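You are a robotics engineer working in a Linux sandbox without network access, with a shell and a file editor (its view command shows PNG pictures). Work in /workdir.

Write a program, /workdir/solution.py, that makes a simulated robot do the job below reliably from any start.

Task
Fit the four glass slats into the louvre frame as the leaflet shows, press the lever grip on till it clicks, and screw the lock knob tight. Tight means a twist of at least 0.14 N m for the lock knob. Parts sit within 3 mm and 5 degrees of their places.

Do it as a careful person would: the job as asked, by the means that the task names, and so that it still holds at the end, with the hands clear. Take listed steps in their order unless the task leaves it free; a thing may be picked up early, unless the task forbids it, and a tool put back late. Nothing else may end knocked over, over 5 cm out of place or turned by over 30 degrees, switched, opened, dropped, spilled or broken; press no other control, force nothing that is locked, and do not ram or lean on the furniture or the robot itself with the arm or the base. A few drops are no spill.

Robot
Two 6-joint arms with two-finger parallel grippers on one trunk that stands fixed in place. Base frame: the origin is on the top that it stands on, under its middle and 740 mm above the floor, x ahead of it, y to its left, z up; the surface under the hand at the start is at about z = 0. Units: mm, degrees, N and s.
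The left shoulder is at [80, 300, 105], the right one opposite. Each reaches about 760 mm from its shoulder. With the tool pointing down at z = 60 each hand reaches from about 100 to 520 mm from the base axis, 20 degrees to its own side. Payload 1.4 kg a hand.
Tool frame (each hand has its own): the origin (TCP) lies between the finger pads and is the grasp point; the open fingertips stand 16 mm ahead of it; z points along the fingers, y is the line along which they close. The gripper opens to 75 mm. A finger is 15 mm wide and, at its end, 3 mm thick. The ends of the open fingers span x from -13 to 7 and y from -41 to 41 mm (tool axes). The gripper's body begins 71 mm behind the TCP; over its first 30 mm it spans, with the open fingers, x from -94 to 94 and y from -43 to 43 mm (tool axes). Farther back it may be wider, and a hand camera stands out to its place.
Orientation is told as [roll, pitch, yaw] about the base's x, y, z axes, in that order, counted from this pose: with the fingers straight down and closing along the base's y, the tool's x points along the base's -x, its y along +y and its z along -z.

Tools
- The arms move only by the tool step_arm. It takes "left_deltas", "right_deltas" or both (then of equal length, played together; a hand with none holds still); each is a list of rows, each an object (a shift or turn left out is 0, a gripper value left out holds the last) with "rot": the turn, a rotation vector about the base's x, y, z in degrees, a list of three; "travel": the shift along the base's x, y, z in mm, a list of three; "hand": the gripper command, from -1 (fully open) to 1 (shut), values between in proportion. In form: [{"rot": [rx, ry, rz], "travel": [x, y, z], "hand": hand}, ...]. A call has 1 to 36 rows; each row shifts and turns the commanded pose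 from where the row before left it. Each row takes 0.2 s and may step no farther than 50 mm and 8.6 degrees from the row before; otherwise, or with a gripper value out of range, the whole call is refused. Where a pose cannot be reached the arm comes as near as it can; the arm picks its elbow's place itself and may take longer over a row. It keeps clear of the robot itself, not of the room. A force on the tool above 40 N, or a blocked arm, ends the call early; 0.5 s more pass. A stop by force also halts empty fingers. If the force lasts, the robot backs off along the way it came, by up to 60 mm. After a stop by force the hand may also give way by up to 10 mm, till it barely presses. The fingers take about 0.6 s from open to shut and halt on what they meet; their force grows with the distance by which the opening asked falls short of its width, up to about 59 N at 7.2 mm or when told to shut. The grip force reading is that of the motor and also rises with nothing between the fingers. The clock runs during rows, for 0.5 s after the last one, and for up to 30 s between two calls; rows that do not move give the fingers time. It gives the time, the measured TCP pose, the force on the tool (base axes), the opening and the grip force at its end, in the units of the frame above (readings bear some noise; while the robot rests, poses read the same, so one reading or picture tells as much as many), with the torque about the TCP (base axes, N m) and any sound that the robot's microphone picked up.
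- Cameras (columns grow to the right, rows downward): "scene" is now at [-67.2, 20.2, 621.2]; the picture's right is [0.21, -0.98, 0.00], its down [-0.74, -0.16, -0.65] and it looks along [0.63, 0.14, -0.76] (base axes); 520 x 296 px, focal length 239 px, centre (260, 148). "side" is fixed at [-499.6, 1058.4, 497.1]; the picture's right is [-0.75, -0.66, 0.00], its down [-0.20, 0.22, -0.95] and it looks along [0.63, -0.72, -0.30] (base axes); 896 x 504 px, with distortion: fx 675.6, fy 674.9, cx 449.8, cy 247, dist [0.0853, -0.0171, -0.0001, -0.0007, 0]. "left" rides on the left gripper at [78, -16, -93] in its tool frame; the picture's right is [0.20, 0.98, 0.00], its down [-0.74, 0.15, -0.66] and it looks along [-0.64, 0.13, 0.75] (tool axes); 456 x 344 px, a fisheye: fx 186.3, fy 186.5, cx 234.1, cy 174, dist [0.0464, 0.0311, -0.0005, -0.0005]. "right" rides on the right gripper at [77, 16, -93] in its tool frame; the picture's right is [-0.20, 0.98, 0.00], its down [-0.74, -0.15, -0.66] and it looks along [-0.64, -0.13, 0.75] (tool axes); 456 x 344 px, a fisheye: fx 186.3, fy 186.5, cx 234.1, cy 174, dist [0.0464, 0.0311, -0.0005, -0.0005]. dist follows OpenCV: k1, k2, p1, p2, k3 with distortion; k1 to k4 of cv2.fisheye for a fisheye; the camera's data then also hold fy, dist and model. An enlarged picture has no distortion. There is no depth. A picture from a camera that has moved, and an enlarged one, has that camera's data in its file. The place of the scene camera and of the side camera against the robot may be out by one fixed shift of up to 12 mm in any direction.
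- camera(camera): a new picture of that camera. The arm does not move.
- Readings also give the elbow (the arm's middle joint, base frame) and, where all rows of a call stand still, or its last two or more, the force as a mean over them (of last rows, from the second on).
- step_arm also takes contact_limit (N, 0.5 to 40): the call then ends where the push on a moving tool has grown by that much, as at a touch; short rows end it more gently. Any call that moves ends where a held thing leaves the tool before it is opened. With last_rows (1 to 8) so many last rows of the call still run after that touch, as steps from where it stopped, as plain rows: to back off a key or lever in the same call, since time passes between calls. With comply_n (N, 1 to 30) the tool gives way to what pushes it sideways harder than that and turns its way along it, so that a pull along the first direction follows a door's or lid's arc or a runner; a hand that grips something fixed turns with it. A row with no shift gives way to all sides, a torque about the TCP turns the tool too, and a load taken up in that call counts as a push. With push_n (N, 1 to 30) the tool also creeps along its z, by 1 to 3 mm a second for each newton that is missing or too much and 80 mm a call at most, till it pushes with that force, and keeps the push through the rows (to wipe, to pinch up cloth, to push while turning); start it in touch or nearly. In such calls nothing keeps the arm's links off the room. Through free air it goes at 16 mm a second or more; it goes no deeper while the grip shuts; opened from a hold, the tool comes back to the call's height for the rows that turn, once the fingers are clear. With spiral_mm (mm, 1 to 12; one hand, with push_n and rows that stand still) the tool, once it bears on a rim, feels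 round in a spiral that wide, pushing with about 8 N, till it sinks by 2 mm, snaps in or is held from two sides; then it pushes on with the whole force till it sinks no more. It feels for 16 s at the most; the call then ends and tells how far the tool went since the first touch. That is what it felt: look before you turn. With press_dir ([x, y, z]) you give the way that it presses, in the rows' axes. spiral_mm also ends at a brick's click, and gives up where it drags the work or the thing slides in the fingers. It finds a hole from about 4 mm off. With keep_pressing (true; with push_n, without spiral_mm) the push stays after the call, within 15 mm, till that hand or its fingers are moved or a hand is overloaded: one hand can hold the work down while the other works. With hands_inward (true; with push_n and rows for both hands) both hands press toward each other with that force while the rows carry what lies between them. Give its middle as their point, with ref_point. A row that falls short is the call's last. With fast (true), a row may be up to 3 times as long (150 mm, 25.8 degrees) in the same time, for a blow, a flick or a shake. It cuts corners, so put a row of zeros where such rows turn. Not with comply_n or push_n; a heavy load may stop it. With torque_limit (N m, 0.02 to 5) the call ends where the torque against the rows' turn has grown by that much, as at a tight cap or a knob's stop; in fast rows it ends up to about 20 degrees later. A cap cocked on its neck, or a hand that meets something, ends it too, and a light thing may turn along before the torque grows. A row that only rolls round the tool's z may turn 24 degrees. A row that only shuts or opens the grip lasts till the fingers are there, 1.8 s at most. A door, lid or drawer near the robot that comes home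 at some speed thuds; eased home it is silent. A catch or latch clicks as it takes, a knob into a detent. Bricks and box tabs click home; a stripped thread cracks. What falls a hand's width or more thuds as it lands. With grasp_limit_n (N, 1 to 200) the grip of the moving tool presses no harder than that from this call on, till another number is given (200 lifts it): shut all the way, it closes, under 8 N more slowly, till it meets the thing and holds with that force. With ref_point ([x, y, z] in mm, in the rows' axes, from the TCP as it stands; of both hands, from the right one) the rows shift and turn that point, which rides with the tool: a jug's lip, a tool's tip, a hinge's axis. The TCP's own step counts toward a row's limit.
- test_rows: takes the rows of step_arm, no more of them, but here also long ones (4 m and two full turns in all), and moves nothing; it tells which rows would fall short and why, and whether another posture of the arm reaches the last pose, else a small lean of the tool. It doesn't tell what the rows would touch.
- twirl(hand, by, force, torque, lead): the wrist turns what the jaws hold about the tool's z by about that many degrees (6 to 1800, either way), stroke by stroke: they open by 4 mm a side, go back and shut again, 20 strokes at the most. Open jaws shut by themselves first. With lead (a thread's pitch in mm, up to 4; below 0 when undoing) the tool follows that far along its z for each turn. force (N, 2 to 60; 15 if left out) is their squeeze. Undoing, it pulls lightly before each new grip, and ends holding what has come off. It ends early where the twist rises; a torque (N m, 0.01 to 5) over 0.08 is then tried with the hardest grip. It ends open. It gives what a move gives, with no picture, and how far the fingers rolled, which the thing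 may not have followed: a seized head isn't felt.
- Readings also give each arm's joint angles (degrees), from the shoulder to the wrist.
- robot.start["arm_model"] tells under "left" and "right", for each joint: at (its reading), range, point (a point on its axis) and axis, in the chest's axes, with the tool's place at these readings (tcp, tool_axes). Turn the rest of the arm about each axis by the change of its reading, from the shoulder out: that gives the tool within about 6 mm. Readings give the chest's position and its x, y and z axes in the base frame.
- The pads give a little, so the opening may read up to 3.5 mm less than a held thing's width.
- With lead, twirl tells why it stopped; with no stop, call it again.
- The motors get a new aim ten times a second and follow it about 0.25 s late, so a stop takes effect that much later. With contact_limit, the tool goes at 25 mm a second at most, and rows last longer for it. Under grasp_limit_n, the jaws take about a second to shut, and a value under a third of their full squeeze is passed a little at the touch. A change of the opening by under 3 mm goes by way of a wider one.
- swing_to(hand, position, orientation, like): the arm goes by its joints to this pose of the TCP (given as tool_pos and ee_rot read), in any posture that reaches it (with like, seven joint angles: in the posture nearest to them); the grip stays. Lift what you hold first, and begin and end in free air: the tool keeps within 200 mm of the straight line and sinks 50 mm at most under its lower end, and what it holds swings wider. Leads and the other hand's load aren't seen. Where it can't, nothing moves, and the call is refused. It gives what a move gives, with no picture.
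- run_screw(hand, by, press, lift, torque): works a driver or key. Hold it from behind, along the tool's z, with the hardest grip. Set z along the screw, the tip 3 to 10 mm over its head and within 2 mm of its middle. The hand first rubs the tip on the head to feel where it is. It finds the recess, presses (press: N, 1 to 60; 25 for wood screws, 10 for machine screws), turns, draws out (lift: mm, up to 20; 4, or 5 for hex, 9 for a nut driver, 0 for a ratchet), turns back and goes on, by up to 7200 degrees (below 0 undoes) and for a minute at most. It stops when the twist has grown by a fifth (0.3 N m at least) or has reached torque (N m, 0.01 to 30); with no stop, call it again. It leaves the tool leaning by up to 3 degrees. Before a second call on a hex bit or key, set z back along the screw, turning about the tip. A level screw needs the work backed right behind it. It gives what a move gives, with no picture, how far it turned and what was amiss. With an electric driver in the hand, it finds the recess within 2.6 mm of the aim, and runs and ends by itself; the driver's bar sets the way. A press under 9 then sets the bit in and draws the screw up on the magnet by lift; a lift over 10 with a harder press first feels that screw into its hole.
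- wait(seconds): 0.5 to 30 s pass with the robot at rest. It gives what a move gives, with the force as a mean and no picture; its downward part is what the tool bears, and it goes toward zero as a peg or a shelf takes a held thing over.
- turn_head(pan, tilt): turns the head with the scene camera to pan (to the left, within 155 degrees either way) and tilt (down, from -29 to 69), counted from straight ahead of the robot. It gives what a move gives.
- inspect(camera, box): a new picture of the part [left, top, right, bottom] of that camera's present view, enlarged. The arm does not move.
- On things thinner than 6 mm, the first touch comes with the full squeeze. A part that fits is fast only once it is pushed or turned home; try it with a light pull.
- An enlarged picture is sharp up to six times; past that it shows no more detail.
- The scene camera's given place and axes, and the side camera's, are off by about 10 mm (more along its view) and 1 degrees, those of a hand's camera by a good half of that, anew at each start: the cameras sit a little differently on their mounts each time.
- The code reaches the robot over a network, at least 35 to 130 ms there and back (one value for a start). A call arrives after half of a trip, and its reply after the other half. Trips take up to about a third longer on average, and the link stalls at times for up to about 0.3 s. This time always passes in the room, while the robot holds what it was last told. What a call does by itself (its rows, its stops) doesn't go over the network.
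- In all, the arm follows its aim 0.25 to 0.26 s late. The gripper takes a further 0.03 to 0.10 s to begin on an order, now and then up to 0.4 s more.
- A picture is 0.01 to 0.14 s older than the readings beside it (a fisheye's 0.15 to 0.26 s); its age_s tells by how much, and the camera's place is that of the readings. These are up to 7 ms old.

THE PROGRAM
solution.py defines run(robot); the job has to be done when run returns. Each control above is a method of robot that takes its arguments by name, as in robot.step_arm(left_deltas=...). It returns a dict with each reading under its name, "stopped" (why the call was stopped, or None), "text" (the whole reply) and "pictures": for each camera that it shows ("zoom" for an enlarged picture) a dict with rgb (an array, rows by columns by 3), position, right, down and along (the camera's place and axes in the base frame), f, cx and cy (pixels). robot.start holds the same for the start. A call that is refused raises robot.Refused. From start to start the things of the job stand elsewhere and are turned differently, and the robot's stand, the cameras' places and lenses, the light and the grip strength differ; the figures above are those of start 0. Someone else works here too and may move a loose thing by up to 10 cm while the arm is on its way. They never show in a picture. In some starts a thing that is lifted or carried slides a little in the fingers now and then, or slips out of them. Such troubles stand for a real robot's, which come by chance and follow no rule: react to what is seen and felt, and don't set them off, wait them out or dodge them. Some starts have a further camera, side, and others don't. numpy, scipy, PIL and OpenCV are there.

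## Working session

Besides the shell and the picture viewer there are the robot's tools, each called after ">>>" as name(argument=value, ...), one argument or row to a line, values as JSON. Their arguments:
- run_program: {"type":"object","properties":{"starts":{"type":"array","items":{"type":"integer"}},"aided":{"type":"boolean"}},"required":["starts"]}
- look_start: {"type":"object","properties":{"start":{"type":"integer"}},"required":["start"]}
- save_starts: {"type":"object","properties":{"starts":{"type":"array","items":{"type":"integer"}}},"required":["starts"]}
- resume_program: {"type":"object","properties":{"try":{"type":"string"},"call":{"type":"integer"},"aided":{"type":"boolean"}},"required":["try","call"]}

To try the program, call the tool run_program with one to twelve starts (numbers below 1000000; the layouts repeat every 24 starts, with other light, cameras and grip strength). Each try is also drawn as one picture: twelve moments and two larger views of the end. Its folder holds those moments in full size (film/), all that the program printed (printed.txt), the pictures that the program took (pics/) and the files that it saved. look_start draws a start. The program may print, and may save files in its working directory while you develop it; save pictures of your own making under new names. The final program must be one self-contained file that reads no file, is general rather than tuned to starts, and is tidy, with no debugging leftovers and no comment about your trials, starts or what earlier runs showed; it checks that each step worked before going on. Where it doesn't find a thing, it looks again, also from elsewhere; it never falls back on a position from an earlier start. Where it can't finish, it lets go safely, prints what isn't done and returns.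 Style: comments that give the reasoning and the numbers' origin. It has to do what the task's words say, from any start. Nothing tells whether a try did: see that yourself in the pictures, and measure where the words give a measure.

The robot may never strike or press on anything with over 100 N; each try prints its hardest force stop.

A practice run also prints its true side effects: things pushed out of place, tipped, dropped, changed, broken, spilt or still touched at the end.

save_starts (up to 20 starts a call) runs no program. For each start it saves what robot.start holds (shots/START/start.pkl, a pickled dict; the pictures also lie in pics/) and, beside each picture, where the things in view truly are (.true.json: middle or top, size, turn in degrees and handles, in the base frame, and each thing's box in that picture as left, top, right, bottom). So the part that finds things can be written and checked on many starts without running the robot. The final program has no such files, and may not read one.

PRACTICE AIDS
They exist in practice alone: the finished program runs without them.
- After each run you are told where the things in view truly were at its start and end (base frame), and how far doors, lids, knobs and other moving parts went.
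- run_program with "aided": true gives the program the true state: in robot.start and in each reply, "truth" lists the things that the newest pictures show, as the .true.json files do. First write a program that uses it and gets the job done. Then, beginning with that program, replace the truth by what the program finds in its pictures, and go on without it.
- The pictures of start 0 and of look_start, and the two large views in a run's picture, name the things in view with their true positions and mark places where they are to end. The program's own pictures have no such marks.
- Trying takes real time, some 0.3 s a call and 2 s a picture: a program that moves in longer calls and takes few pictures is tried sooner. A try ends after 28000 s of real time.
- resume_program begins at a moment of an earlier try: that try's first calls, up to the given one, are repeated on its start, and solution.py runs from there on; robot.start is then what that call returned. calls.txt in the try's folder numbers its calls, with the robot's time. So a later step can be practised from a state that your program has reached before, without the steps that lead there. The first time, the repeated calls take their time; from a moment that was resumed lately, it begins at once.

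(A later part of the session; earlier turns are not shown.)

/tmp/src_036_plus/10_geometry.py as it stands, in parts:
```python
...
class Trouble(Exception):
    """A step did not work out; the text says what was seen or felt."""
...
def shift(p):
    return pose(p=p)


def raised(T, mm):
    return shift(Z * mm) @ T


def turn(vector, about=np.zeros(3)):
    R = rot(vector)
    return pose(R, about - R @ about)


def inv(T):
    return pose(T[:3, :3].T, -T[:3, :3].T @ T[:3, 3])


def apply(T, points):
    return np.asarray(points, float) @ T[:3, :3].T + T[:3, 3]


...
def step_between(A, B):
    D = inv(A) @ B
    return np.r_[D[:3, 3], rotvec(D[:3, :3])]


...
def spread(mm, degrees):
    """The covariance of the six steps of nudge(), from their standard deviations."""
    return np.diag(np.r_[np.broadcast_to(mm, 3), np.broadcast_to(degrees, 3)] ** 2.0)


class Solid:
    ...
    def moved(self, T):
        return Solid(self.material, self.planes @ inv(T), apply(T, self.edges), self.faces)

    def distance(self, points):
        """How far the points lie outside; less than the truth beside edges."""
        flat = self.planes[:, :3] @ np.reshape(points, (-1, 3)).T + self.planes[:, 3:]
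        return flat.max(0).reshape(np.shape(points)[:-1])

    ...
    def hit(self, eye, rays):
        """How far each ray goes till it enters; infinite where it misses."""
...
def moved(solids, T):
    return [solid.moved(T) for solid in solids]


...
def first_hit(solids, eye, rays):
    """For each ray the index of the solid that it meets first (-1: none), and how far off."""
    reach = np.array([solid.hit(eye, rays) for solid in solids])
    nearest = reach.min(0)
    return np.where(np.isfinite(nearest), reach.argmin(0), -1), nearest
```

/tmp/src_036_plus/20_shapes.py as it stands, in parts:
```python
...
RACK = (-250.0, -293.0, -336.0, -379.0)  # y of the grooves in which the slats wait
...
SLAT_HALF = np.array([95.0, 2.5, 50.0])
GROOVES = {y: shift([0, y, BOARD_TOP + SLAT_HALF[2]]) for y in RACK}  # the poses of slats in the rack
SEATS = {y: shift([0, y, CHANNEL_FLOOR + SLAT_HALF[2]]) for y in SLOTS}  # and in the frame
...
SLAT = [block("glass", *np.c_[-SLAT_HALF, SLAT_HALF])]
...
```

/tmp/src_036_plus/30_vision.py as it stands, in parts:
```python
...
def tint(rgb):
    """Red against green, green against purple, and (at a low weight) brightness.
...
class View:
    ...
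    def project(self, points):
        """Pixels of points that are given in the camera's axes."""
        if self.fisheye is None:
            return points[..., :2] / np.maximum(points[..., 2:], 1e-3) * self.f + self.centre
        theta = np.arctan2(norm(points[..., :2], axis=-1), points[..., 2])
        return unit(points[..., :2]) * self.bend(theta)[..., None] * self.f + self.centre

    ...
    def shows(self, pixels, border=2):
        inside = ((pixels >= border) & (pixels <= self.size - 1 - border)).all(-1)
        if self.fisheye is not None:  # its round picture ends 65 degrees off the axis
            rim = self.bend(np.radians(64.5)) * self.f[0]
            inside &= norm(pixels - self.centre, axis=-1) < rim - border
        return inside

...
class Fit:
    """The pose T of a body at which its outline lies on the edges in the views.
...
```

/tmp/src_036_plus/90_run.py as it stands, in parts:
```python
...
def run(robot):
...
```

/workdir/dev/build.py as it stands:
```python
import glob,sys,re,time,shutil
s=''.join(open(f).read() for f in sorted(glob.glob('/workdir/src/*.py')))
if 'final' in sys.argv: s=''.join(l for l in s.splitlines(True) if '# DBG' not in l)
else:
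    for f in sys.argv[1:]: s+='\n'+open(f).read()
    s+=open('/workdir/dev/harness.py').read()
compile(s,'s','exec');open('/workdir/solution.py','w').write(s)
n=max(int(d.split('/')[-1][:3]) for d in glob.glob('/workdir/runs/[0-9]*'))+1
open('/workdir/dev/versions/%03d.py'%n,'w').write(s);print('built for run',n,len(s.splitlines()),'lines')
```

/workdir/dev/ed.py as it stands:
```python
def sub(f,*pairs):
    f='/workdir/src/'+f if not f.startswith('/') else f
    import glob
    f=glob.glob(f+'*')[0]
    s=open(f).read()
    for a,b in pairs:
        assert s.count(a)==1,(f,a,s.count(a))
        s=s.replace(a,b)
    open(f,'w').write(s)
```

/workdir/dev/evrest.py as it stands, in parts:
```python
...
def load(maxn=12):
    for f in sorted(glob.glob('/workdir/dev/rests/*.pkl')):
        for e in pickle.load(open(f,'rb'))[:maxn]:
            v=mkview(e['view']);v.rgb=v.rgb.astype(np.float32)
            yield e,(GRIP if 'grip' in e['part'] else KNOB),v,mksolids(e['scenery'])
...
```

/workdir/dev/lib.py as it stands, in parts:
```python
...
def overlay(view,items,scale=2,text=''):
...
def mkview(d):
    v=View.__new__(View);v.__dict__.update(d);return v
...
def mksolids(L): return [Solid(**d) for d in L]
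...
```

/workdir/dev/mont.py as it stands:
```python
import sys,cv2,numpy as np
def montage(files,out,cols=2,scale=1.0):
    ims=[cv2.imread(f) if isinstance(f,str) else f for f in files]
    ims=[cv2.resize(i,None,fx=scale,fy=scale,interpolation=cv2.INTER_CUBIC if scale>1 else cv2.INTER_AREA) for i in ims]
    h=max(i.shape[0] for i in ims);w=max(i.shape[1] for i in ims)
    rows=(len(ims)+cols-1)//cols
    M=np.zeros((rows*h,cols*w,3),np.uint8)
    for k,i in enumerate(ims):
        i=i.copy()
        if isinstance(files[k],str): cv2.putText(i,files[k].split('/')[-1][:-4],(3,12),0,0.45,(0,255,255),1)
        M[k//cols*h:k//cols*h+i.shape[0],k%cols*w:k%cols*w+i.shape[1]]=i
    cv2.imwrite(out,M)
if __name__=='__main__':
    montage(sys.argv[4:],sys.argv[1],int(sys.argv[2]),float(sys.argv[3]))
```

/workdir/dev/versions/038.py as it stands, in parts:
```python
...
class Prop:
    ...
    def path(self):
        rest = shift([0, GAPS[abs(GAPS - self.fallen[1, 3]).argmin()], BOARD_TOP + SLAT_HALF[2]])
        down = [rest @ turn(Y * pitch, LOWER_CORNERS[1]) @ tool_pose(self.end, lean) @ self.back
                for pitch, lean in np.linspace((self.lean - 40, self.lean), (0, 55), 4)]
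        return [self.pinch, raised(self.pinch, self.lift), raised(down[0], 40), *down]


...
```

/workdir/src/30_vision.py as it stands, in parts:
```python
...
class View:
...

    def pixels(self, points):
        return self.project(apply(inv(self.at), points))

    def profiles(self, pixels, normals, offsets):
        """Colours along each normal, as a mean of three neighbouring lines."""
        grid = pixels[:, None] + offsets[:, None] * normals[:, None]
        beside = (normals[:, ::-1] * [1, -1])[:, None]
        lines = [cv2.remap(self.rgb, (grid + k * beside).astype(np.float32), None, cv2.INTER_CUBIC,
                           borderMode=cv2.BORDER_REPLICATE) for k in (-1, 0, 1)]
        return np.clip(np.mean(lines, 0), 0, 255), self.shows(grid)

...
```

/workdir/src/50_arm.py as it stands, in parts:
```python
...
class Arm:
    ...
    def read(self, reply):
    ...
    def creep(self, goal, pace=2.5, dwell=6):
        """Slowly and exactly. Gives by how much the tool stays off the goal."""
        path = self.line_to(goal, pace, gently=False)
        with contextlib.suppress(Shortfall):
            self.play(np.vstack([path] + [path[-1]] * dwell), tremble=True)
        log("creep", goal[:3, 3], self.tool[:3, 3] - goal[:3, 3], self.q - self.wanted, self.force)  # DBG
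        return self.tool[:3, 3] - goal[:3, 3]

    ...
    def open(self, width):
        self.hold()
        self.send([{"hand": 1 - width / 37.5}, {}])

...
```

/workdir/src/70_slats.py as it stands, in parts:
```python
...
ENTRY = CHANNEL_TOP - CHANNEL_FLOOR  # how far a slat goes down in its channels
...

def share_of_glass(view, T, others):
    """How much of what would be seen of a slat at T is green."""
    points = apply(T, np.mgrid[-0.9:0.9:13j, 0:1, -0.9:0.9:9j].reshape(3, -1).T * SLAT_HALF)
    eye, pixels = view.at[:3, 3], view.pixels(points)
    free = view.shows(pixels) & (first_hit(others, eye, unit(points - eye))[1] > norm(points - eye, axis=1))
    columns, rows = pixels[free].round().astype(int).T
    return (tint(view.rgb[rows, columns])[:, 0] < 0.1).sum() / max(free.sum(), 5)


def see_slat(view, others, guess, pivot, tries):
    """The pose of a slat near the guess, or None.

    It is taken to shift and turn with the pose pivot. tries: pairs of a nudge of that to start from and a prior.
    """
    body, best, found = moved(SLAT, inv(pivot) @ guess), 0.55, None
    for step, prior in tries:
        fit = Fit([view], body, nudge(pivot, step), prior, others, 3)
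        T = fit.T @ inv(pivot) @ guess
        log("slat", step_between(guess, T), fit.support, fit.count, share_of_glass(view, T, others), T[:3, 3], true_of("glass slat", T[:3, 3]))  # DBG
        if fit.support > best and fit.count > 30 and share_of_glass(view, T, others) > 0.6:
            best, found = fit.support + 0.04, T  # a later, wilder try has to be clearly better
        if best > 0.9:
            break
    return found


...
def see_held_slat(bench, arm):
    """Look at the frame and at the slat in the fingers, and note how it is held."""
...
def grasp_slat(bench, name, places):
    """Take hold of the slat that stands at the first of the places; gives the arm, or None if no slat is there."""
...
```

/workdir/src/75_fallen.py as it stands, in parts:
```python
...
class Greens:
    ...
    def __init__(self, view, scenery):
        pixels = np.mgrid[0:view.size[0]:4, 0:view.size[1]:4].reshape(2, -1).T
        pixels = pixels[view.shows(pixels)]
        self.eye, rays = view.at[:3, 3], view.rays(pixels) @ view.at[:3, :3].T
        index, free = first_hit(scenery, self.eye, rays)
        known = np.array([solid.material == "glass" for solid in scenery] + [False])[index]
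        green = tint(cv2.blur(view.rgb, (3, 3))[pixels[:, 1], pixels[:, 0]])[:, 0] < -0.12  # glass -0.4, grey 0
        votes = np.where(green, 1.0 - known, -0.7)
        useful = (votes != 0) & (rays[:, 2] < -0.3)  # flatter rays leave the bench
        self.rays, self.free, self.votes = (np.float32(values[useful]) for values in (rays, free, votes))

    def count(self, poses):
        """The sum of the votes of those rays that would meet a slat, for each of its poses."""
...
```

```bash
cd /workdir && cat > dev/cast.py <<'E'
import sys; sys.path.insert(0,'/workdir/dev')
exec(open('/workdir/dev/lib.py').read())
rows={}
for d in sorted(glob.glob('/workdir/runs/0[2-9]*')):
    n=int(d.split('start')[1].split('_')[0])
    for side in ('left','right'):
        fs=sorted(glob.glob(d+f'/pics/*_{side}.png'))[1:6]
        if len(fs)<5: continue
        t=np.vstack([tint(cv2.blur(cv2.imread(f)[...,::-1],(3,3))[::3,::3]).reshape(-1,3) for f in fs])
        g=t[(t[:,1]<-0.45)&(t[:,0]<-0.05)]
        if len(g)>100: rows[n,side]=(np.median(g,0),d[14:])
L=sorted(rows.items(),key=lambda r:r[1][0][0])
print(len(L))
for k,v in L[:8]+L[-14:]: print(k,v)
print(np.percentile([v[0] for v in rows.values()],[1,10,50,90,99],axis=0))
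E
timeout 550 python3 dev/cast.py
```

```text
270
(166, 'left') (array([-0.49, -0.68,  1.98], dtype=float32), '028_start166')
(275, 'left') (array([-0.46, -0.66,  2.05], dtype=float32), '064_start275')
(232, 'left') (array([-0.45, -0.68,  1.94], dtype=float32), '058_start232')
(287, 'left') (array([-0.45, -0.69,  1.89], dtype=float32), '064_start287')
(251, 'left') (array([-0.45, -0.7 ,  2.01], dtype=float32), '061_start251')
(199, 'left') (array([-0.45, -0.62,  2.04], dtype=float32), '030_start199')
(156, 'left') (array([-0.44, -0.66,  1.95], dtype=float32), '028_start156')
(179, 'left') (array([-0.44, -0.7 ,  2.05], dtype=float32), '036_start179')
(168, 'right') (array([-0.29, -0.69,  1.98], dtype=float32), '036_start168')
(237, 'right') (array([-0.29, -0.71,  1.95], dtype=float32), '058_start237')
(279, 'right') (array([-0.28, -0.7 ,  1.9 ], dtype=float32), '065_start279')
(55, 'right') (array([-0.28, -0.66,  1.88], dtype=float32), '023_start55')
(175, 'right') (array([-0.28, -0.68,  1.98], dtype=float32), '036_start175')
(264, 'right') (array([-0.28, -0.63,  1.93], dtype=float32), '062_start264')
(101, 'right') (array([-0.28, -0.62,  1.91], dtype=float32), '026_start101')
(326, 'left') (array([-0.27, -0.64,  1.99], dtype=float32), '066_start326')
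(314, 'right') (array([-0.27, -0.63,  1.88], dtype=float32), '066_start314')
(326, 'right') (array([-0.27, -0.55,  1.95], dtype=float32), '066_start326')
(271, 'right') (array([-0.26, -0.68,  2.01], dtype=float32), '062_start271')
(172, 'right') (array([-0.25, -0.61,  1.9 ], dtype=float32), '036_start172')
(93, 'right') (array([-0.22, -0.65,  1.91], dtype=float32), '024_start93')
(208, 'right') (array([-0.22, -0.62,  1.84], dtype=float32), '043_start208')
[[-0.45 -0.75  1.83]
 [-0.41 -0.7   1.88]
 [-0.35 -0.65  1.94]
 [-0.3  -0.62  2.01]
 [-0.25 -0.58  2.07]]
```

```bash
cd /workdir && mkdir -p dev/glass && cat > dev/xglass.py <<'E'
"""xglass.py RUNDIR...: replays and stores the arguments of share_of_glass"""
import sys,os,pickle,glob
os.environ['OPENBLAS_NUM_THREADS']='1';os.environ['OMP_NUM_THREADS']='1'
import cv2,numpy as np
cv2.setNumThreads(1)
for name in sys.argv[1:]:
    d='/workdir/runs/'+name
    if not os.path.exists(d+'/rec.pkl'): print('no rec',name); continue
    src='/workdir/dev/versions/%s.py'%max(v[:3] for v in os.listdir('/workdir/dev/versions') if v[:3]<=name[:3])
    G={};exec(compile(open(src).read(),src,'exec'),G)
    if 'share_of_glass' not in G: print('old',name); continue
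    rec=pickle.load(open(d+'/rec.pkl','rb'))
    def dec(r): return {**r,'pictures':{c:{**p,'rgb':cv2.imdecode(p['rgb'],1)} for c,p in r['pictures'].items()}}
    S=G['_S'];S.update(echo=True);G['print']=lambda *a,**k:None
    out={};f0=G['Fit'].__init__;last={}
    def keep(self,*a,**k): f0(self,*a,**k);last['s']=self.support
    G['Fit'].__init__=keep
    s0=G['share_of_glass']
    def share(view,T,others):
        v=s0(view,T,others)
        if last['s']>out.get(S['n'],{'s':0})['s']:
            out[S['n']]=dict(s=last['s'],old=v,view={**view.__dict__,'rgb':view.rgb.astype(np.uint8)},T=T,others=[o.__dict__ for o in others])
        return v
    G['share_of_glass']=share
    def stop(*a): raise SystemExit
    G['survey']=stop
    class R:
        class Refused(Exception): pass
        start=dec(rec[0][2]);i=0
        def __getattr__(s,name):
            def call(**k):
                s.i+=1
                if s.i>=len(rec) or rec[s.i][0]!=name: raise SystemExit
                return dec(rec[s.i][2])
            return call
    try: G['run'](R())
    except SystemExit: pass
    pickle.dump(out,open(f'/workdir/dev/glass/{name}.pkl','wb'));print(name,len(out),flush=True)
E
(timeout 560 python3 dev/xglass.py 043_start208 036_start172 057_start220 031_start177 031_start172 065_start279 065_start276 053_start214 036_start175 > /tmp/x1.txt 2>&1 &
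timeout 560 python3 dev/xglass.py 024_start93 036_start179 064_start275 064_start287 061_start251 028_start166 065_start285 065_start278 026_start101 036_start168 > /tmp/x2.txt 2>&1; wait); cat /tmp/x1.txt /tmp/x2.txt
```

```text
043_start208 19
036_start172 15
057_start220 13
031_start177 47
031_start172 27
065_start279 25
065_start276 21
053_start214 33
036_start175 2
024_start93 21
036_start179 23
064_start275 0
064_start287 0
061_start251 0
028_start166 20
065_start285 23
065_start278 21
026_start101 23
036_start168 18
```

```bash
cd /workdir && cat > /tmp/u326.py <<'E'
import sys
src=open('/workdir/dev/ureplay.py').read().replace("\nrun(R)","")
exec(src)
out={};s0=share_of_glass;f0=Fit.__init__;last={}
def keep(self,*a,**k): f0(self,*a,**k);last['s']=self.support
Fit.__init__=keep
def share_of_glass(view,T,others):
    v=s0(view,T,others);k=len(pics)
    if last['s']>out.get(k,{'s':0})['s']: out[k]=dict(s=last['s'],old=v,view={**view.__dict__,'rgb':view.rgb.astype(np.uint8)},T=T,others=[o.__dict__ for o in others])
    return v
try: run(R)
except SystemExit: pass
pickle.dump(out,open(f'/workdir/dev/glass/{sys.argv[1]}.pkl','wb'))
E
python3 /tmp/u326.py 066_start326 >/dev/null; cat > dev/evglass.py <<'E'
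import sys; sys.path.insert(0,'/workdir/dev')
exec(open('/workdir/dev/lib.py').read())
def pix(view,T,others,step=2):
    pixels=np.mgrid[0:view.size[0]:step,0:view.size[1]:step].reshape(2,-1).T
    pixels=pixels[view.shows(pixels)]
    eye,rays=view.at[:3,3],view.rays(pixels)@view.at[:3,:3].T
    reach=SLAT[0].moved(T).hit(eye,rays);k=reach<np.inf
    pixels,rays,reach=pixels[k],rays[k],reach[k]
    k=first_hit(others,eye,rays)[1]>reach
    pixels,rays,reach=pixels[k],rays[k],reach[k]
    face=(abs(apply(inv(T),eye+rays*reach[:,None]))-SLAT_HALF).argmax(1)
    cos=abs((rays*T[:3,face].T).sum(1))
    return cos,tint(view.rgb[pixels[:,1],pixels[:,0]])
if __name__=='__main__':
  edges=[0,.1,.15,.2,.25,.3,.4,.6,1]
  for f in sorted(glob.glob('/workdir/dev/glass/*.pkl')):
    D=pickle.load(open(f,'rb'));C=[];Tn=[];N=[]
    for k,d in D.items():
        if d['s']<0.8: continue
        c,t=pix(mkview(d['view']),d['T'],mksolids(d['others']));C.append(c);Tn.append(t);N.append(((c>.3).sum(),(t[c>.3,0]<0).mean(),(t[:,1]<-0.3).mean()))
    if not C: continue
    C=np.hstack(C);Tn=np.vstack(Tn)
    med=lambda j:np.array([np.median(Tn[(C>a)&(C<=b),j]) if ((C>a)&(C<=b)).sum()>10 else np.nan for a,b in zip(edges,edges[1:])])
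    print(f[19:-4],med(0),med(1),np.min(N,0))
E
python3 dev/evglass.py 2>&1 | grep -v Warn
```

```text
024_start93 [-0.03 -0.03 -0.04 -0.09 -0.15 -0.2  -0.27 -0.32] [-0.26 -0.27 -0.28 -0.36 -0.41 -0.48 -0.57 -0.65] [171.     0.9    0.29]
026_start101 [-0.01 -0.02 -0.03 -0.09 -0.09 -0.14 -0.23 -0.28] [-0.27 -0.26 -0.28 -0.37 -0.37 -0.45 -0.57 -0.65] [101.     0.95   0.33]
028_start166 [-0.09 -0.09 -0.14 -0.18 -0.23 -0.26 -0.35 -0.42] [-0.29 -0.29 -0.33 -0.39 -0.46 -0.5  -0.59 -0.65] [100.     0.97   0.39]
031_start172 [ 0.07  0.07  0.06  0.02 -0.04 -0.08 -0.16 -0.23] [-0.21 -0.22 -0.24 -0.29 -0.34 -0.42 -0.52 -0.6 ] [266.     0.93   0.37]
031_start177 [-0.01 -0.02 -0.04 -0.08 -0.14 -0.18 -0.24 -0.3 ] [-0.26 -0.27 -0.3  -0.35 -0.42 -0.48 -0.58 -0.65] [289.     0.89   0.46]
036_start168 [-0.02 -0.03 -0.06 -0.1  -0.15 -0.18 -0.27 -0.34] [-0.28 -0.3  -0.34 -0.4  -0.47 -0.49 -0.59 -0.68] [142.     0.98   0.5 ]
036_start172 [ 0.07  0.07  0.06  0.06  0.02 -0.08 -0.16 -0.24] [-0.22 -0.22 -0.23 -0.24 -0.28 -0.41 -0.52 -0.62] [87.    0.95  0.21]
036_start175 [ 0.03  0.03 -0.01 -0.04 -0.09 -0.12 -0.19 -0.25] [-0.25 -0.25 -0.3  -0.32 -0.38 -0.45 -0.54 -0.62] [334.     0.94   0.54]
036_start179 [-0.12 -0.05 -0.13 -0.18 -0.23 -0.22 -0.35 -0.41] [-0.32 -0.32 -0.36 -0.42 -0.49 -0.49 -0.63 -0.69] [103.     0.99   0.65]
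043_start208 [ 0.05  0.04  0.02 -0.05 -0.11 -0.12 -0.19 -0.26] [-0.22 -0.24 -0.27 -0.35 -0.42 -0.43 -0.53 -0.63] [173.     0.93   0.35]
053_start214 [-0.04 -0.05 -0.08 -0.07 -0.06 -0.15 -0.27 -0.31] [-0.29 -0.3  -0.35 -0.31 -0.29 -0.41 -0.61 -0.64] [225.     0.84   0.6 ]
057_start220 [ 0.09  0.09  0.07  0.03 -0.02 -0.07 -0.16 -0.23] [-0.18 -0.18 -0.21 -0.26 -0.32 -0.39 -0.5  -0.57] [345.     0.9    0.37]
065_start276 [ 0.04  0.02 -0.05 -0.1  -0.09 -0.14 -0.2  -0.25] [-0.24 -0.26 -0.29 -0.35 -0.39 -0.45 -0.55 -0.63] [134.     0.93   0.33]
065_start278 [-0.05 -0.04 -0.07 -0.11 -0.16 -0.21 -0.27 -0.32] [-0.23 -0.27 -0.26 -0.31 -0.36 -0.44 -0.53 -0.63] [111.     0.97   0.41]
065_start279 [ 0.01  0.01 -0.01 -0.07 -0.11 -0.17 -0.23 -0.27] [-0.29 -0.29 -0.3  -0.38 -0.44 -0.52 -0.61 -0.68] [77.    0.96  0.38]
065_start285 [-0.04 -0.04 -0.08 -0.11 -0.16 -0.2  -0.28 -0.33] [-0.29 -0.29 -0.32 -0.37 -0.43 -0.49 -0.6  -0.67] [100.     0.98   0.42]
066_start326 [ 0.14  0.14  0.12  0.04  0.     nan   nan -0.16] [-0.17 -0.18 -0.2  -0.29 -0.34   nan   nan -0.59] [313.     0.92   0.33]
```

```bash
cd /workdir && python3 - <<'E'
import sys; sys.path.insert(0,'dev')
from ed import sub
sub('30',('''    def pixels(self, points):
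        return self.project(apply(inv(self.at), points))
''','''    def pixels(self, points):
        return self.project(apply(inv(self.at), points))

    def redness(self, step):
        """The ray of every step-th pixel, and its first tint: about -0.35 on glass, 0.1 on grey and 0.3 on wood."""
        pixels = np.mgrid[0:self.size[0]:step, 0:self.size[1]:step].reshape(2, -1).T
        pixels = pixels[self.shows(pixels)]
        colours = cv2.blur(self.rgb, (3, 3))[pixels[:, 1], pixels[:, 0]]
        return self.rays(pixels) @ self.at[:3, :3].T, tint(colours)[:, 0]
'''))
s=open('src/70_slats.py').read()
a=s.index('def share_of_glass'); b=s.index('def see_slat')
s=s[:a]+'''def share_of_glass(view, T, others):
    """How much of what would be seen of a slat at T is green.

    Where the view grazes it by less than 18 degrees, glass mirrors the room; those parts don't count.
    """
    eye, (rays, redness) = view.at[:3, 3], view.redness(2)
    reach = SLAT[0].moved(T).hit(eye, rays)
    rays, redness, reach = (values[np.isfinite(reach)] for values in (rays, redness, reach))
    faces = (abs(apply(inv(T), eye + rays * reach[:, None])) - SLAT_HALF).argmax(1)
    counted = (abs((rays * T[:3, faces].T).sum(1)) > 0.3) & (first_hit(others, eye, rays)[1] > reach)
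    return (redness[counted] < 0.05).sum() / max(counted.sum(), 20)


'''+s[b:]
open('src/70_slats.py','w').write(s)
sub('75',('''        pixels = np.mgrid[0:view.size[0]:4, 0:view.size[1]:4].reshape(2, -1).T
        pixels = pixels[view.shows(pixels)]
        self.eye, rays = view.at[:3, 3], view.rays(pixels) @ view.at[:3, :3].T
''','''        self.eye, (rays, redness) = view.at[:3, 3], view.redness(4)
'''),('''        green = tint(cv2.blur(view.rgb, (3, 3))[pixels[:, 1], pixels[:, 0]])[:, 0] < -0.12  # glass -0.4, grey 0
        votes = np.where(green, 1.0 - known, -0.7)
''','''        votes = np.where(redness < -0.12, 1.0 - known, -0.7)
'''))
E
cat > dev/evglass2.py <<'E'
import sys; sys.path.insert(0,'/workdir/dev')
exec(open('/workdir/dev/lib.py').read())
def log(*a): pass
t0=time.time();n=0
for f in sorted(glob.glob('/workdir/dev/glass/*.pkl')):
    D=pickle.load(open(f,'rb'));R=[]
    for k,d in D.items():
        v=mkview(d['view']);v.rgb=np.float32(v.rgb);n+=1
        R.append((share_of_glass(v,d['T'],mksolids(d['others'])),d['old'],d['s'],k))
    R.sort();print(f[19:-4],[tuple(np.round(r,2).tolist()) for r in R if r[0]<0.9 or r[1]<0.6])
print((time.time()-t0)/n)
E
python3 dev/evglass2.py
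```

```text
024_start93 []
026_start101 []
028_start166 []
031_start172 []
031_start177 []
036_start168 []
036_start172 [(0.99, 0.5, 0.82, 186.0), (1.0, 0.57, 0.91, 180.0), (1.0, 0.46, 0.84, 183.0), (1.0, 0.5, 0.82, 177.0)]
036_start175 []
036_start179 []
043_start208 []
053_start214 [(0.07, 0.11, 0.11, 271.0), (0.07, 0.15, 0.13, 263.0), (0.86, 1.0, 0.9, 241.0)]
057_start220 []
061_start251 []
064_start275 []
064_start287 []
065_start276 []
065_start278 []
065_start279 []
065_start285 []
066_start326 [(0.97, 0.08, 0.9, 91.0), (0.97, 0.08, 0.96, 90.0), (0.99, 0.06, 0.96, 88.0), (0.99, 0.06, 0.97, 89.0)]
0.010098311598871795
```

```bash
cd /workdir && cat > dev/evglass3.py <<'E'
import sys; sys.path.insert(0,'/workdir/dev')
exec(open('/workdir/dev/lib.py').read())
def log(*a): pass
old=[(np.r_[0, 0, up, lean, 0, 0], spread((2, 0.7, 1.5 + up / 2), (1.5, 0.3 + up / 10, 0.4))) for up, lean in ((0, 0), (0, 3), (0, -3), (10, 0), (30, 0))]
A=old+[(np.zeros(6),spread(6,1.5))]
B=old+[(np.r_[0,a,0,0,0,0],spread(4,1.2)) for a in (0,8,-8)]
rnd=np.random.default_rng(1);res={k:[] for k in 'OAB'};neg={k:[] for k in 'OAB'}
for f in sorted(glob.glob('/workdir/dev/glass/*.pkl'))[int(sys.argv[1])::2]:
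    D=pickle.load(open(f,'rb'))
    for k,d in D.items():
        T=d['T']
        if d['s']<.8 or T[1,3]>-240 or abs(T[2,3]-62)>4: continue
        v=mkview(d['view']);v.rgb=np.float32(v.rgb);others=mksolids(d['others']);at=v.at
        g=min(RACK,key=lambda y:abs(y-T[1,3]));place=GROOVES[g]
        if g<-260 and not any(o.material=='glass' and o.distance(np.array([0,g+43,60.]))<0 for o in others):
            p=GROOVES[g+43]
            for n,tr in zip('OAB',(old,A,B)): neg[n].append(see_slat(v,others+moved(SLAT,T),p,raised(p,-50),tr) is not None)
        for rep in range(2):
            e=shift(np.r_[rnd.normal(0,3),rnd.choice([-1,1])*rnd.uniform(4,12),rnd.normal(0,3)])@turn(rnd.normal(0,.6,3),at[:3,3])
            v.at=e@at;o2=[o.moved(e) if o.material=='finger' else o for o in others]
            for n,tr in zip('OAB',(old,A,B)):
                S=see_slat(v,o2,place,raised(place,-50),tr)
                res[n].append([np.nan]*3 if S is None else abs(apply(S,[0,0,-50])-apply(e@T,[0,0,-50])))
for n in res:
    r=np.array(res[n]);print(n,len(r),'missed',np.isnan(r[:,0]).sum(),'y>3',(r[:,1]>3).sum(),'y>7',(r[:,1]>7).sum(),'x>5',(r[:,0]>5).sum(),'z>5',(r[:,2]>5).sum(),'false',sum(neg[n]),len(neg[n]))
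E
(timeout 560 python3 dev/evglass3.py 0 > /tmp/x1.txt 2>&1 & timeout 560 python3 dev/evglass3.py 1 > /tmp/x2.txt 2>&1; wait); cat /tmp/x1.txt /tmp/x2.txt
```

```text
O 46 missed 10 y>3 30 y>7 8 x>5 3 z>5 2 false 0 16
A 46 missed 0 y>3 2 y>7 0 x>5 2 z>5 0 false 0 16
B 46 missed 0 y>3 2 y>7 0 x>5 2 z>5 0 false 0 16
O 56 missed 12 y>3 36 y>7 12 x>5 14 z>5 5 false 2 17
A 56 missed 0 y>3 5 y>7 2 x>5 10 z>5 3 false 3 17
B 56 missed 0 y>3 4 y>7 0 x>5 11 z>5 2 false 2 17
```

```bash
cd /workdir && cat > dev/evglass4.py <<'E'
import sys; sys.path.insert(0,'/workdir/dev')
exec(open('/workdir/dev/evglass.py').read().split("if __name__")[0])
def log(*a): pass
old=[(np.r_[0, 0, up, lean, 0, 0], spread((2, 0.7, 1.5 + up / 2), (1.5, 0.3 + up / 10, 0.4))) for up, lean in ((0, 0), (0, 3), (0, -3), (10, 0), (30, 0))]
A=old+[(np.zeros(6),spread(6,1.5))];ims=[]
for f in sorted(glob.glob('/workdir/dev/glass/*.pkl')):
    D=pickle.load(open(f,'rb'))
    for k,d in D.items():
        T=d['T']
        if d['s']<.8 or T[1,3]>-240 or abs(T[2,3]-62)>4: continue
        v=mkview(d['view']);v.rgb=np.float32(v.rgb);others=mksolids(d['others']);at=v.at
        g=min(RACK,key=lambda y:abs(y-T[1,3]));place=GROOVES[g]
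        if g<-260 and not any(o.material=='glass' and o.distance(np.array([0,g+43,60.]))<0 for o in others):
            p=GROOVES[g+43];o=others+moved(SLAT,T)
            S=see_slat(v,o,p,raised(p,-50),A)
            if S is not None:
                c,t=pix(v,S,o);print(f,k,S[:3,3],(c>.3).sum(),(c<=.3).sum(),np.median(t[c<=.3,0]),share_of_glass(v,S,o));ims.append(overlay(v,[(SLAT,S,o)],1))
cv2.imwrite('/tmp/a.png',np.hstack(ims))
E
python3 dev/evglass4.py
```

```text
/workdir/dev/glass/026_start101.pkl 130 [   0.03 -377.89   61.27] 257 284 0.023811102 0.9494163424124513
/workdir/dev/glass/066_start326.pkl 89 [  -0.54 -250.21   61.94] 2288 163 0.024490833 0.986451048951049
/workdir/dev/glass/066_start326.pkl 88 [   0.93 -250.22   61.86] 2200 212 0.034726143 0.9895454545454545
```

```bash
cd /workdir && python3 - <<'E'
import sys; sys.path.insert(0,'dev')
from ed import sub
sub('70',('''        if fit.support > best and fit.count > 30 and share_of_glass(view, T, others) > 0.6:
''','''        neighbour = abs(step_between(guess, T)[1]) > 21  # half the distance between grooves
        if fit.support > best and fit.count > 30 and not neighbour and share_of_glass(view, T, others) > 0.6:
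'''),('''(10, 0), (30, 0))]
''','''(10, 0), (30, 0))]
    if name in RACK:  # little of the frame shows from there, so the camera may be 10 mm from where it is taken to be
        tries += [(np.r_[0, aside, 0, 0, 0, 0], spread(4, 1.2)) for aside in (0, 8, -8)]
'''),('''    while bench.racked:
        groove, seat = max(bench.racked), SEATS[slot]
        bench.source = GROOVES[groove]
        places = [bench.source, raised(bench.source, 46), raised(seat, ENTRY + 20), seat]
        arm = grasp_slat(bench, groove, places) or grasp_slat(bench, groove, places)
        del bench.racked[groove]
        if arm is not None:
            arm.creep(raised(arm.goal, 40), pace=4, dwell=0)
            return see_held_slat(bench, arm)
    raise Trouble("no slat is in the rack, or lies where it can be picked up")
''','''    if not bench.racked:
        raise Trouble("no slat is in the rack, or lies where it can be picked up")
    groove, seat = max(bench.racked), SEATS[slot]
    bench.source = GROOVES[groove]
    places = [bench.source, raised(bench.source, 46), raised(seat, ENTRY + 20), seat]
    arm = grasp_slat(bench, groove, places) or grasp_slat(bench, groove, places)
    del bench.racked[groove]
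    if arm is None:
        raise Trouble("the slat is not seen in its groove")  # it is then sought from elsewhere, as a fallen one is
    arm.creep(raised(arm.goal, 40), pace=4, dwell=0)
    see_held_slat(bench, arm)
'''))
E
(timeout 560 python3 dev/evglass3.py 0 > /tmp/x1.txt 2>&1 & timeout 560 python3 dev/evglass3.py 1 > /tmp/x2.txt 2>&1; wait); cat /tmp/x1.txt /tmp/x2.txt; python3 dev/ureplay.py 066_start326 | grep -v asym | cut -c1-200 | tail -8; cat dev/exp16.py; cat dev/drop.py | head -40
```

```text
O 46 missed 10 y>3 30 y>7 8 x>5 3 z>5 2 false 0 16
A 46 missed 0 y>3 2 y>7 0 x>5 2 z>5 0 false 0 16
B 46 missed 0 y>3 2 y>7 0 x>5 2 z>5 0 false 0 16
O 56 missed 12 y>3 36 y>7 12 x>5 14 z>5 5 false 2 17
A 56 missed 0 y>3 5 y>7 2 x>5 10 z>5 3 false 2 17
B 56 missed 0 y>3 4 y>7 0 x>5 11 z>5 2 false 2 17
slat [ 12.12   0.05 -14.53  -0.02  -1.53   0.04] 0.058823529411764705 7 0.00819672131147541 [-199.29 -198.24  104.51] 
slat [-32.8   -0.13  -9.29   0.07  17.9   -0.9 ] 0.11920529801324503 18 0.18697993147332354 [-207.22 -168.54  137.68] 
slat [  8.65   0.14   4.44   0.05 -12.1    0.09] 0.02631578947368421 3 0.07450980392156863 [-197.19 -207.71  121.19] 
slat [-19.89  -0.29 -26.77  -0.01  26.75  -1.  ] 0.12030075187969924 16 0.16594360086767895 [-207.39 -167.    116.  ] 
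slat [ 14.42   0.1   17.99   0.03 -27.87   0.1 ] 0.019417475728155338 2 0.0 [-194.24 -220.57  127.74] 
Trouble: the slat is not seen in the fingers
TROUBLE fit_slat Trouble('the slat is not seen in the fingers')
replay ends left ['/workdir/runs/066_start326/pics/061_zoom.png']
# practice only: the knob alone
def run(robot):
    bench = Bench(robot); bench.begin()
    print(persist(bench, fit_knob))
    persist(bench, stand_back)

# ---- practice only: let a slat go in mid-carry
_D = {}
_play0, _take0, _run0 = Arm.play, take_slat, run
def _play(self, path, tremble=False):
    if self.body is SLAT and not tremble and _D.get('armed'):
        _D['armed'] = False
        P = self.tool_at(path)[:, :3, 3]
        far = np.r_[0, np.cumsum(norm(np.diff(P, axis=0), axis=1))]
        n = int(np.searchsorted(far, min(_D['far'], 0.85 * far[-1])))
        rows, send = [], self.send
        self.send = lambda r, **k: rows.extend(dict(x) for x in r)
        _play0(self, path[:n + 2])
        del self.send
        rows[-4]['hand'] = 1 - 9 / 37.5
        for s in range(0, len(rows), 36): self.send(rows[s:s + 36])
        self.shut()
        log('DROP', _D['k'], far[n], self.tool[:3, 3])
        _D['dropped'] = True
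        raise Trouble('dropped on purpose')
    _play0(self, path, tremble)
Arm.play = _play
def take_slat(bench, slot):
    _take0(bench, slot)
    if SLOTS.index(slot) == _D['k'] and not _D.get('dropped'): _D['armed'] = True
def _slats():
    F = np.array(_S['truth']['louvre frame']['centre']) * [1, 1, 0]
    return [(np.array(x['centre']) - F, x['tilt'], x['yaw']) for x in _S['all'] if x['name'] == 'glass slat']
def _seed(robot):
    rng = np.random.default_rng(int(np.asarray(robot.start['pictures']['scene']['rgb'], float).mean() * 3) + int(robot.start['left_tool_pos'][0] * 10))
    _D.update(k=int(rng.integers(4)), far=rng.uniform(30, 230))
```

```bash
cd /workdir && cat dev/stress.py | head -50; python3 - <<'E'
exec(open('/workdir/dev/lib.py').read())
ims=[]
for d,side,k in (('066_start326','right',4),('066_start326','left',13),('043_start208','right',3),('028_start166','left',2),('064_start275','left',2),('061_start251','left',3)):
    f=sorted(glob.glob(f'runs/{d}/pics/*_{side}.png'))[k];im=cv2.imread(f);t=tint(cv2.blur(im[...,::-1],(3,3)))
    a=t[...,0]<-.12;b=(t[...,0]<.03)&(t[...,1]<-.3)
    im[a&~b]=(255,0,255);im[b&~a]=(255,0,0);ims.append(im)
cv2.imwrite('/tmp/a.png',np.vstack([np.hstack(ims[:3]),np.hstack(ims[3:])]))
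E
```

```text
exec(open('/workdir/dev/lib.py').read())
def log(*a): pass
rng=np.random.default_rng(int(sys.argv[1]));N=int(sys.argv[2]);mode=sys.argv[3] if len(sys.argv)>3 else 'near'
bad=0
for k in range(N):
    n=int(rng.integers(24))
    b,P,F=fake_bench(n)
    p=(GRIP,KNOB)[k%2]
    if p is KNOB: del b.loose[GRIP];b.fitted[GRIP]=moved(GRIP.body,GRIP.seat)
    while True:
        tilt=rng.choice([90,90,90,0] if p is GRIP else [0,46,58,65,90,180,180,180]);h=rng.uniform(0,360)
        xy=np.array([rng.uniform(-170,130),rng.uniform(215,400)]) if mode=='near' else np.array([rng.uniform(-230,-130),rng.uniform(-150,250)]) if mode=='front' else np.array([rng.uniform(-140,120),rng.uniform(318,335)])
        R=rot(Z*h*(tilt%180>0))@rot(Y*tilt);T=pose(R,[*xy,floor_under(xy)+p.height(R)])
        pts=np.vstack(p.corners)
        if clearance(pts,raised(T,0.5),b.obstacles(p))[0]>0: break
    b.loose[p]=T;out=[];t0=time.time();ok=False
    for j in range(5):
        try: arm,g,rest=plan_part(b,p)[:3]
        except Trouble as e: out.append('NONE');break
        out.append('%s l%d %s'%(arm.side[0],round(angle(-g[:3,2],Z)),'' if rest is None else '->(%d,%d) t%d'%(*rest[:2,3],round(angle(rest[:3,2],Z)))))
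        if rest is None: ok=True;break
        tl=angle(rest[:3,2],Z);b.loose[p]=shift([*rest[:2,3],p.half]) if tl<20 else pose(rest[:3,:3]@rot(Y*(90-tl)),[*rest[:2,3],p.radius]) if 91<tl<120 else rest
    bad+=not ok
    if not ok or len(out)>3 or time.time()-t0>15: print('OK ' if ok else 'BAD',n,F[:2],p.name[-4:],xy.round(),tilt,round(h),out,'%.1f'%(time.time()-t0),flush=True)
print('bad',bad,'of',N)
```

View /tmp/a.png

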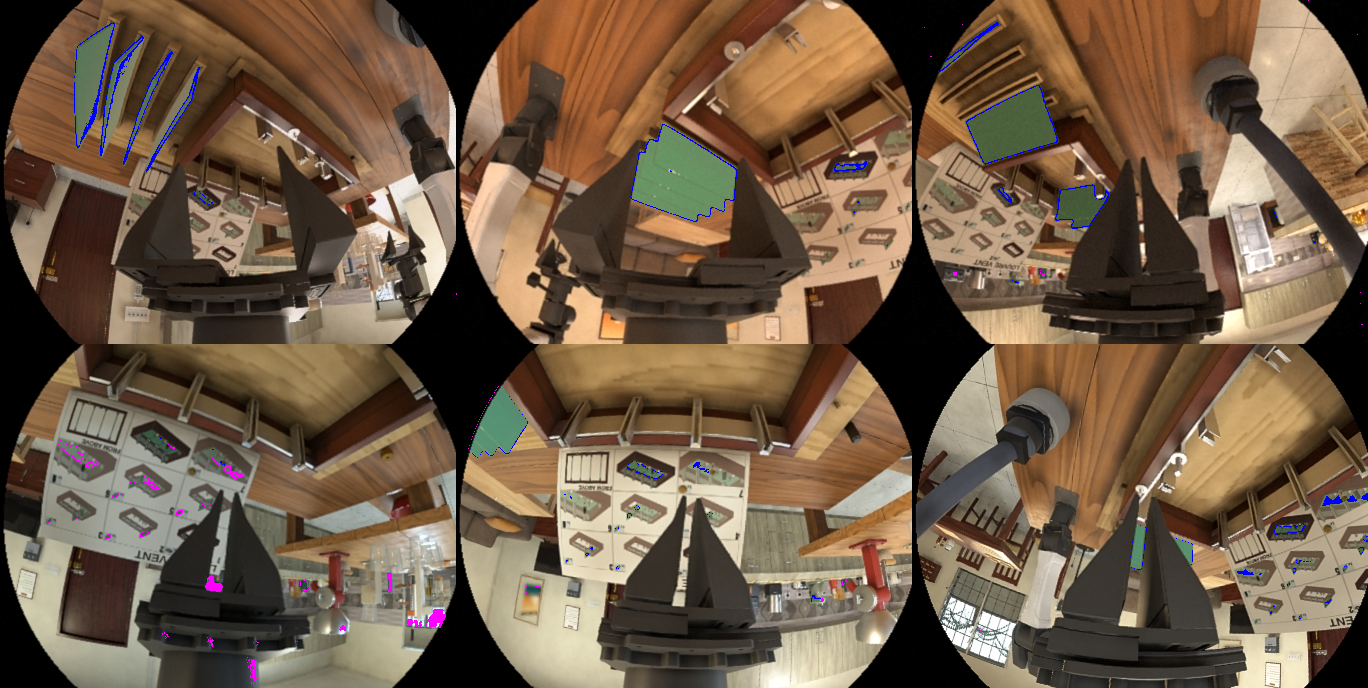

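```bash
cd /workdir && python3 - <<'E'
import sys; sys.path.insert(0,'dev')
from ed import sub
sub('30',('''    def redness(self, step):
        """The ray of every step-th pixel, and its first tint: about -0.35 on glass, 0.1 on grey and 0.3 on wood."""
''','''    def green_rays(self, step):
        """The ray of every step-th pixel, and whether it is green."""
'''),('''        colours = cv2.blur(self.rgb, (3, 3))[pixels[:, 1], pixels[:, 0]]
        return self.rays(pixels) @ self.at[:3, :3].T, tint(colours)[:, 0]
''','''        red, purple, _ = tint(cv2.blur(self.rgb, (3, 3))[pixels[:, 1], pixels[:, 0]]).T
        # Glass has -0.35 and -0.65, give or take a cast of 0.15. The first sets it off from wood, the second from grey.
        return self.rays(pixels) @ self.at[:3, :3].T, (red < 0.03) & (purple < -0.25)
'''))
sub('70',('eye, (rays, redness) = view.at[:3, 3], view.redness(2)','eye, (rays, green) = view.at[:3, 3], view.green_rays(2)'),
('rays, redness, reach = (values[np.isfinite(reach)] for values in (rays, redness, reach))','rays, green, reach = (values[np.isfinite(reach)] for values in (rays, green, reach))'),
('(redness[counted] < 0.05).sum()','green[counted].sum()'))
sub('75',('(rays, redness) = view.at[:3, 3], view.redness(4)','(rays, green) = view.at[:3, 3], view.green_rays(4)'),('redness < -0.12','green'))
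E
python3 dev/evglass2.py | grep -v '\[\]'
cat > dev/exp17.py <<'E'
# practice only: worse pictures
_run0 = run
class _Worse:
    def __init__(s, r):
        s._r = r; s.start = r.start; s.Refused = r.Refused
        s.rng = g = np.random.default_rng(int(np.asarray(r.start['pictures']['scene']['rgb'], float).mean() * 3) + int(r.start['left_tool_pos'][0] * 10))
        s.P = {}
        for c in ('left', 'right', 'scene'):
            warm, green, gain = g.choice([-.09, .09]), g.choice([-.03, .03]), g.choice([.72, 1.28])
            s.P[c] = gain * np.array([1 + warm, 1 + green, 1 - warm])
            log('WORSE', c, warm, green, gain)
    def __getattr__(s, name):
        def call(**k):
            r = getattr(s._r, name)(**k)
            if name in ('camera', 'inspect'):
                r = dict(r); pics = {}
                for c, p in r['pictures'].items():
                    rgb = np.float32(p['rgb']) * np.float32(s.P[k['camera']])
                    rgb = cv2.GaussianBlur(np.minimum(rgb, 255), (0, 0), 0.55 if name == 'camera' else 1.2)
                    pics[c] = {**p, 'rgb': np.clip(rgb + s.rng.normal(0, 2.5, rgb.shape), 0, 255).astype(np.uint8)}
                r['pictures'] = pics
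            return r
        return call
def run(robot):
    _run0(_Worse(robot))
E
python3 dev/build.py dev/exp17.py
```

```text
036_start172 [(0.99, 0.57, 0.91, 180.0), (0.99, 0.5, 0.82, 177.0), (0.99, 0.5, 0.82, 186.0), (0.99, 0.46, 0.84, 183.0)]
053_start214 [(0.05, 0.11, 0.11, 271.0), (0.05, 0.15, 0.13, 263.0), (0.83, 1.0, 0.9, 241.0), (0.89, 1.0, 0.91, 245.0)]
066_start326 [(0.95, 0.08, 0.9, 91.0), (0.96, 0.08, 0.96, 90.0), (0.97, 0.06, 0.97, 89.0), (0.98, 0.06, 0.96, 88.0)]
0.009434949848013864
built for run 67 2103 lines
```

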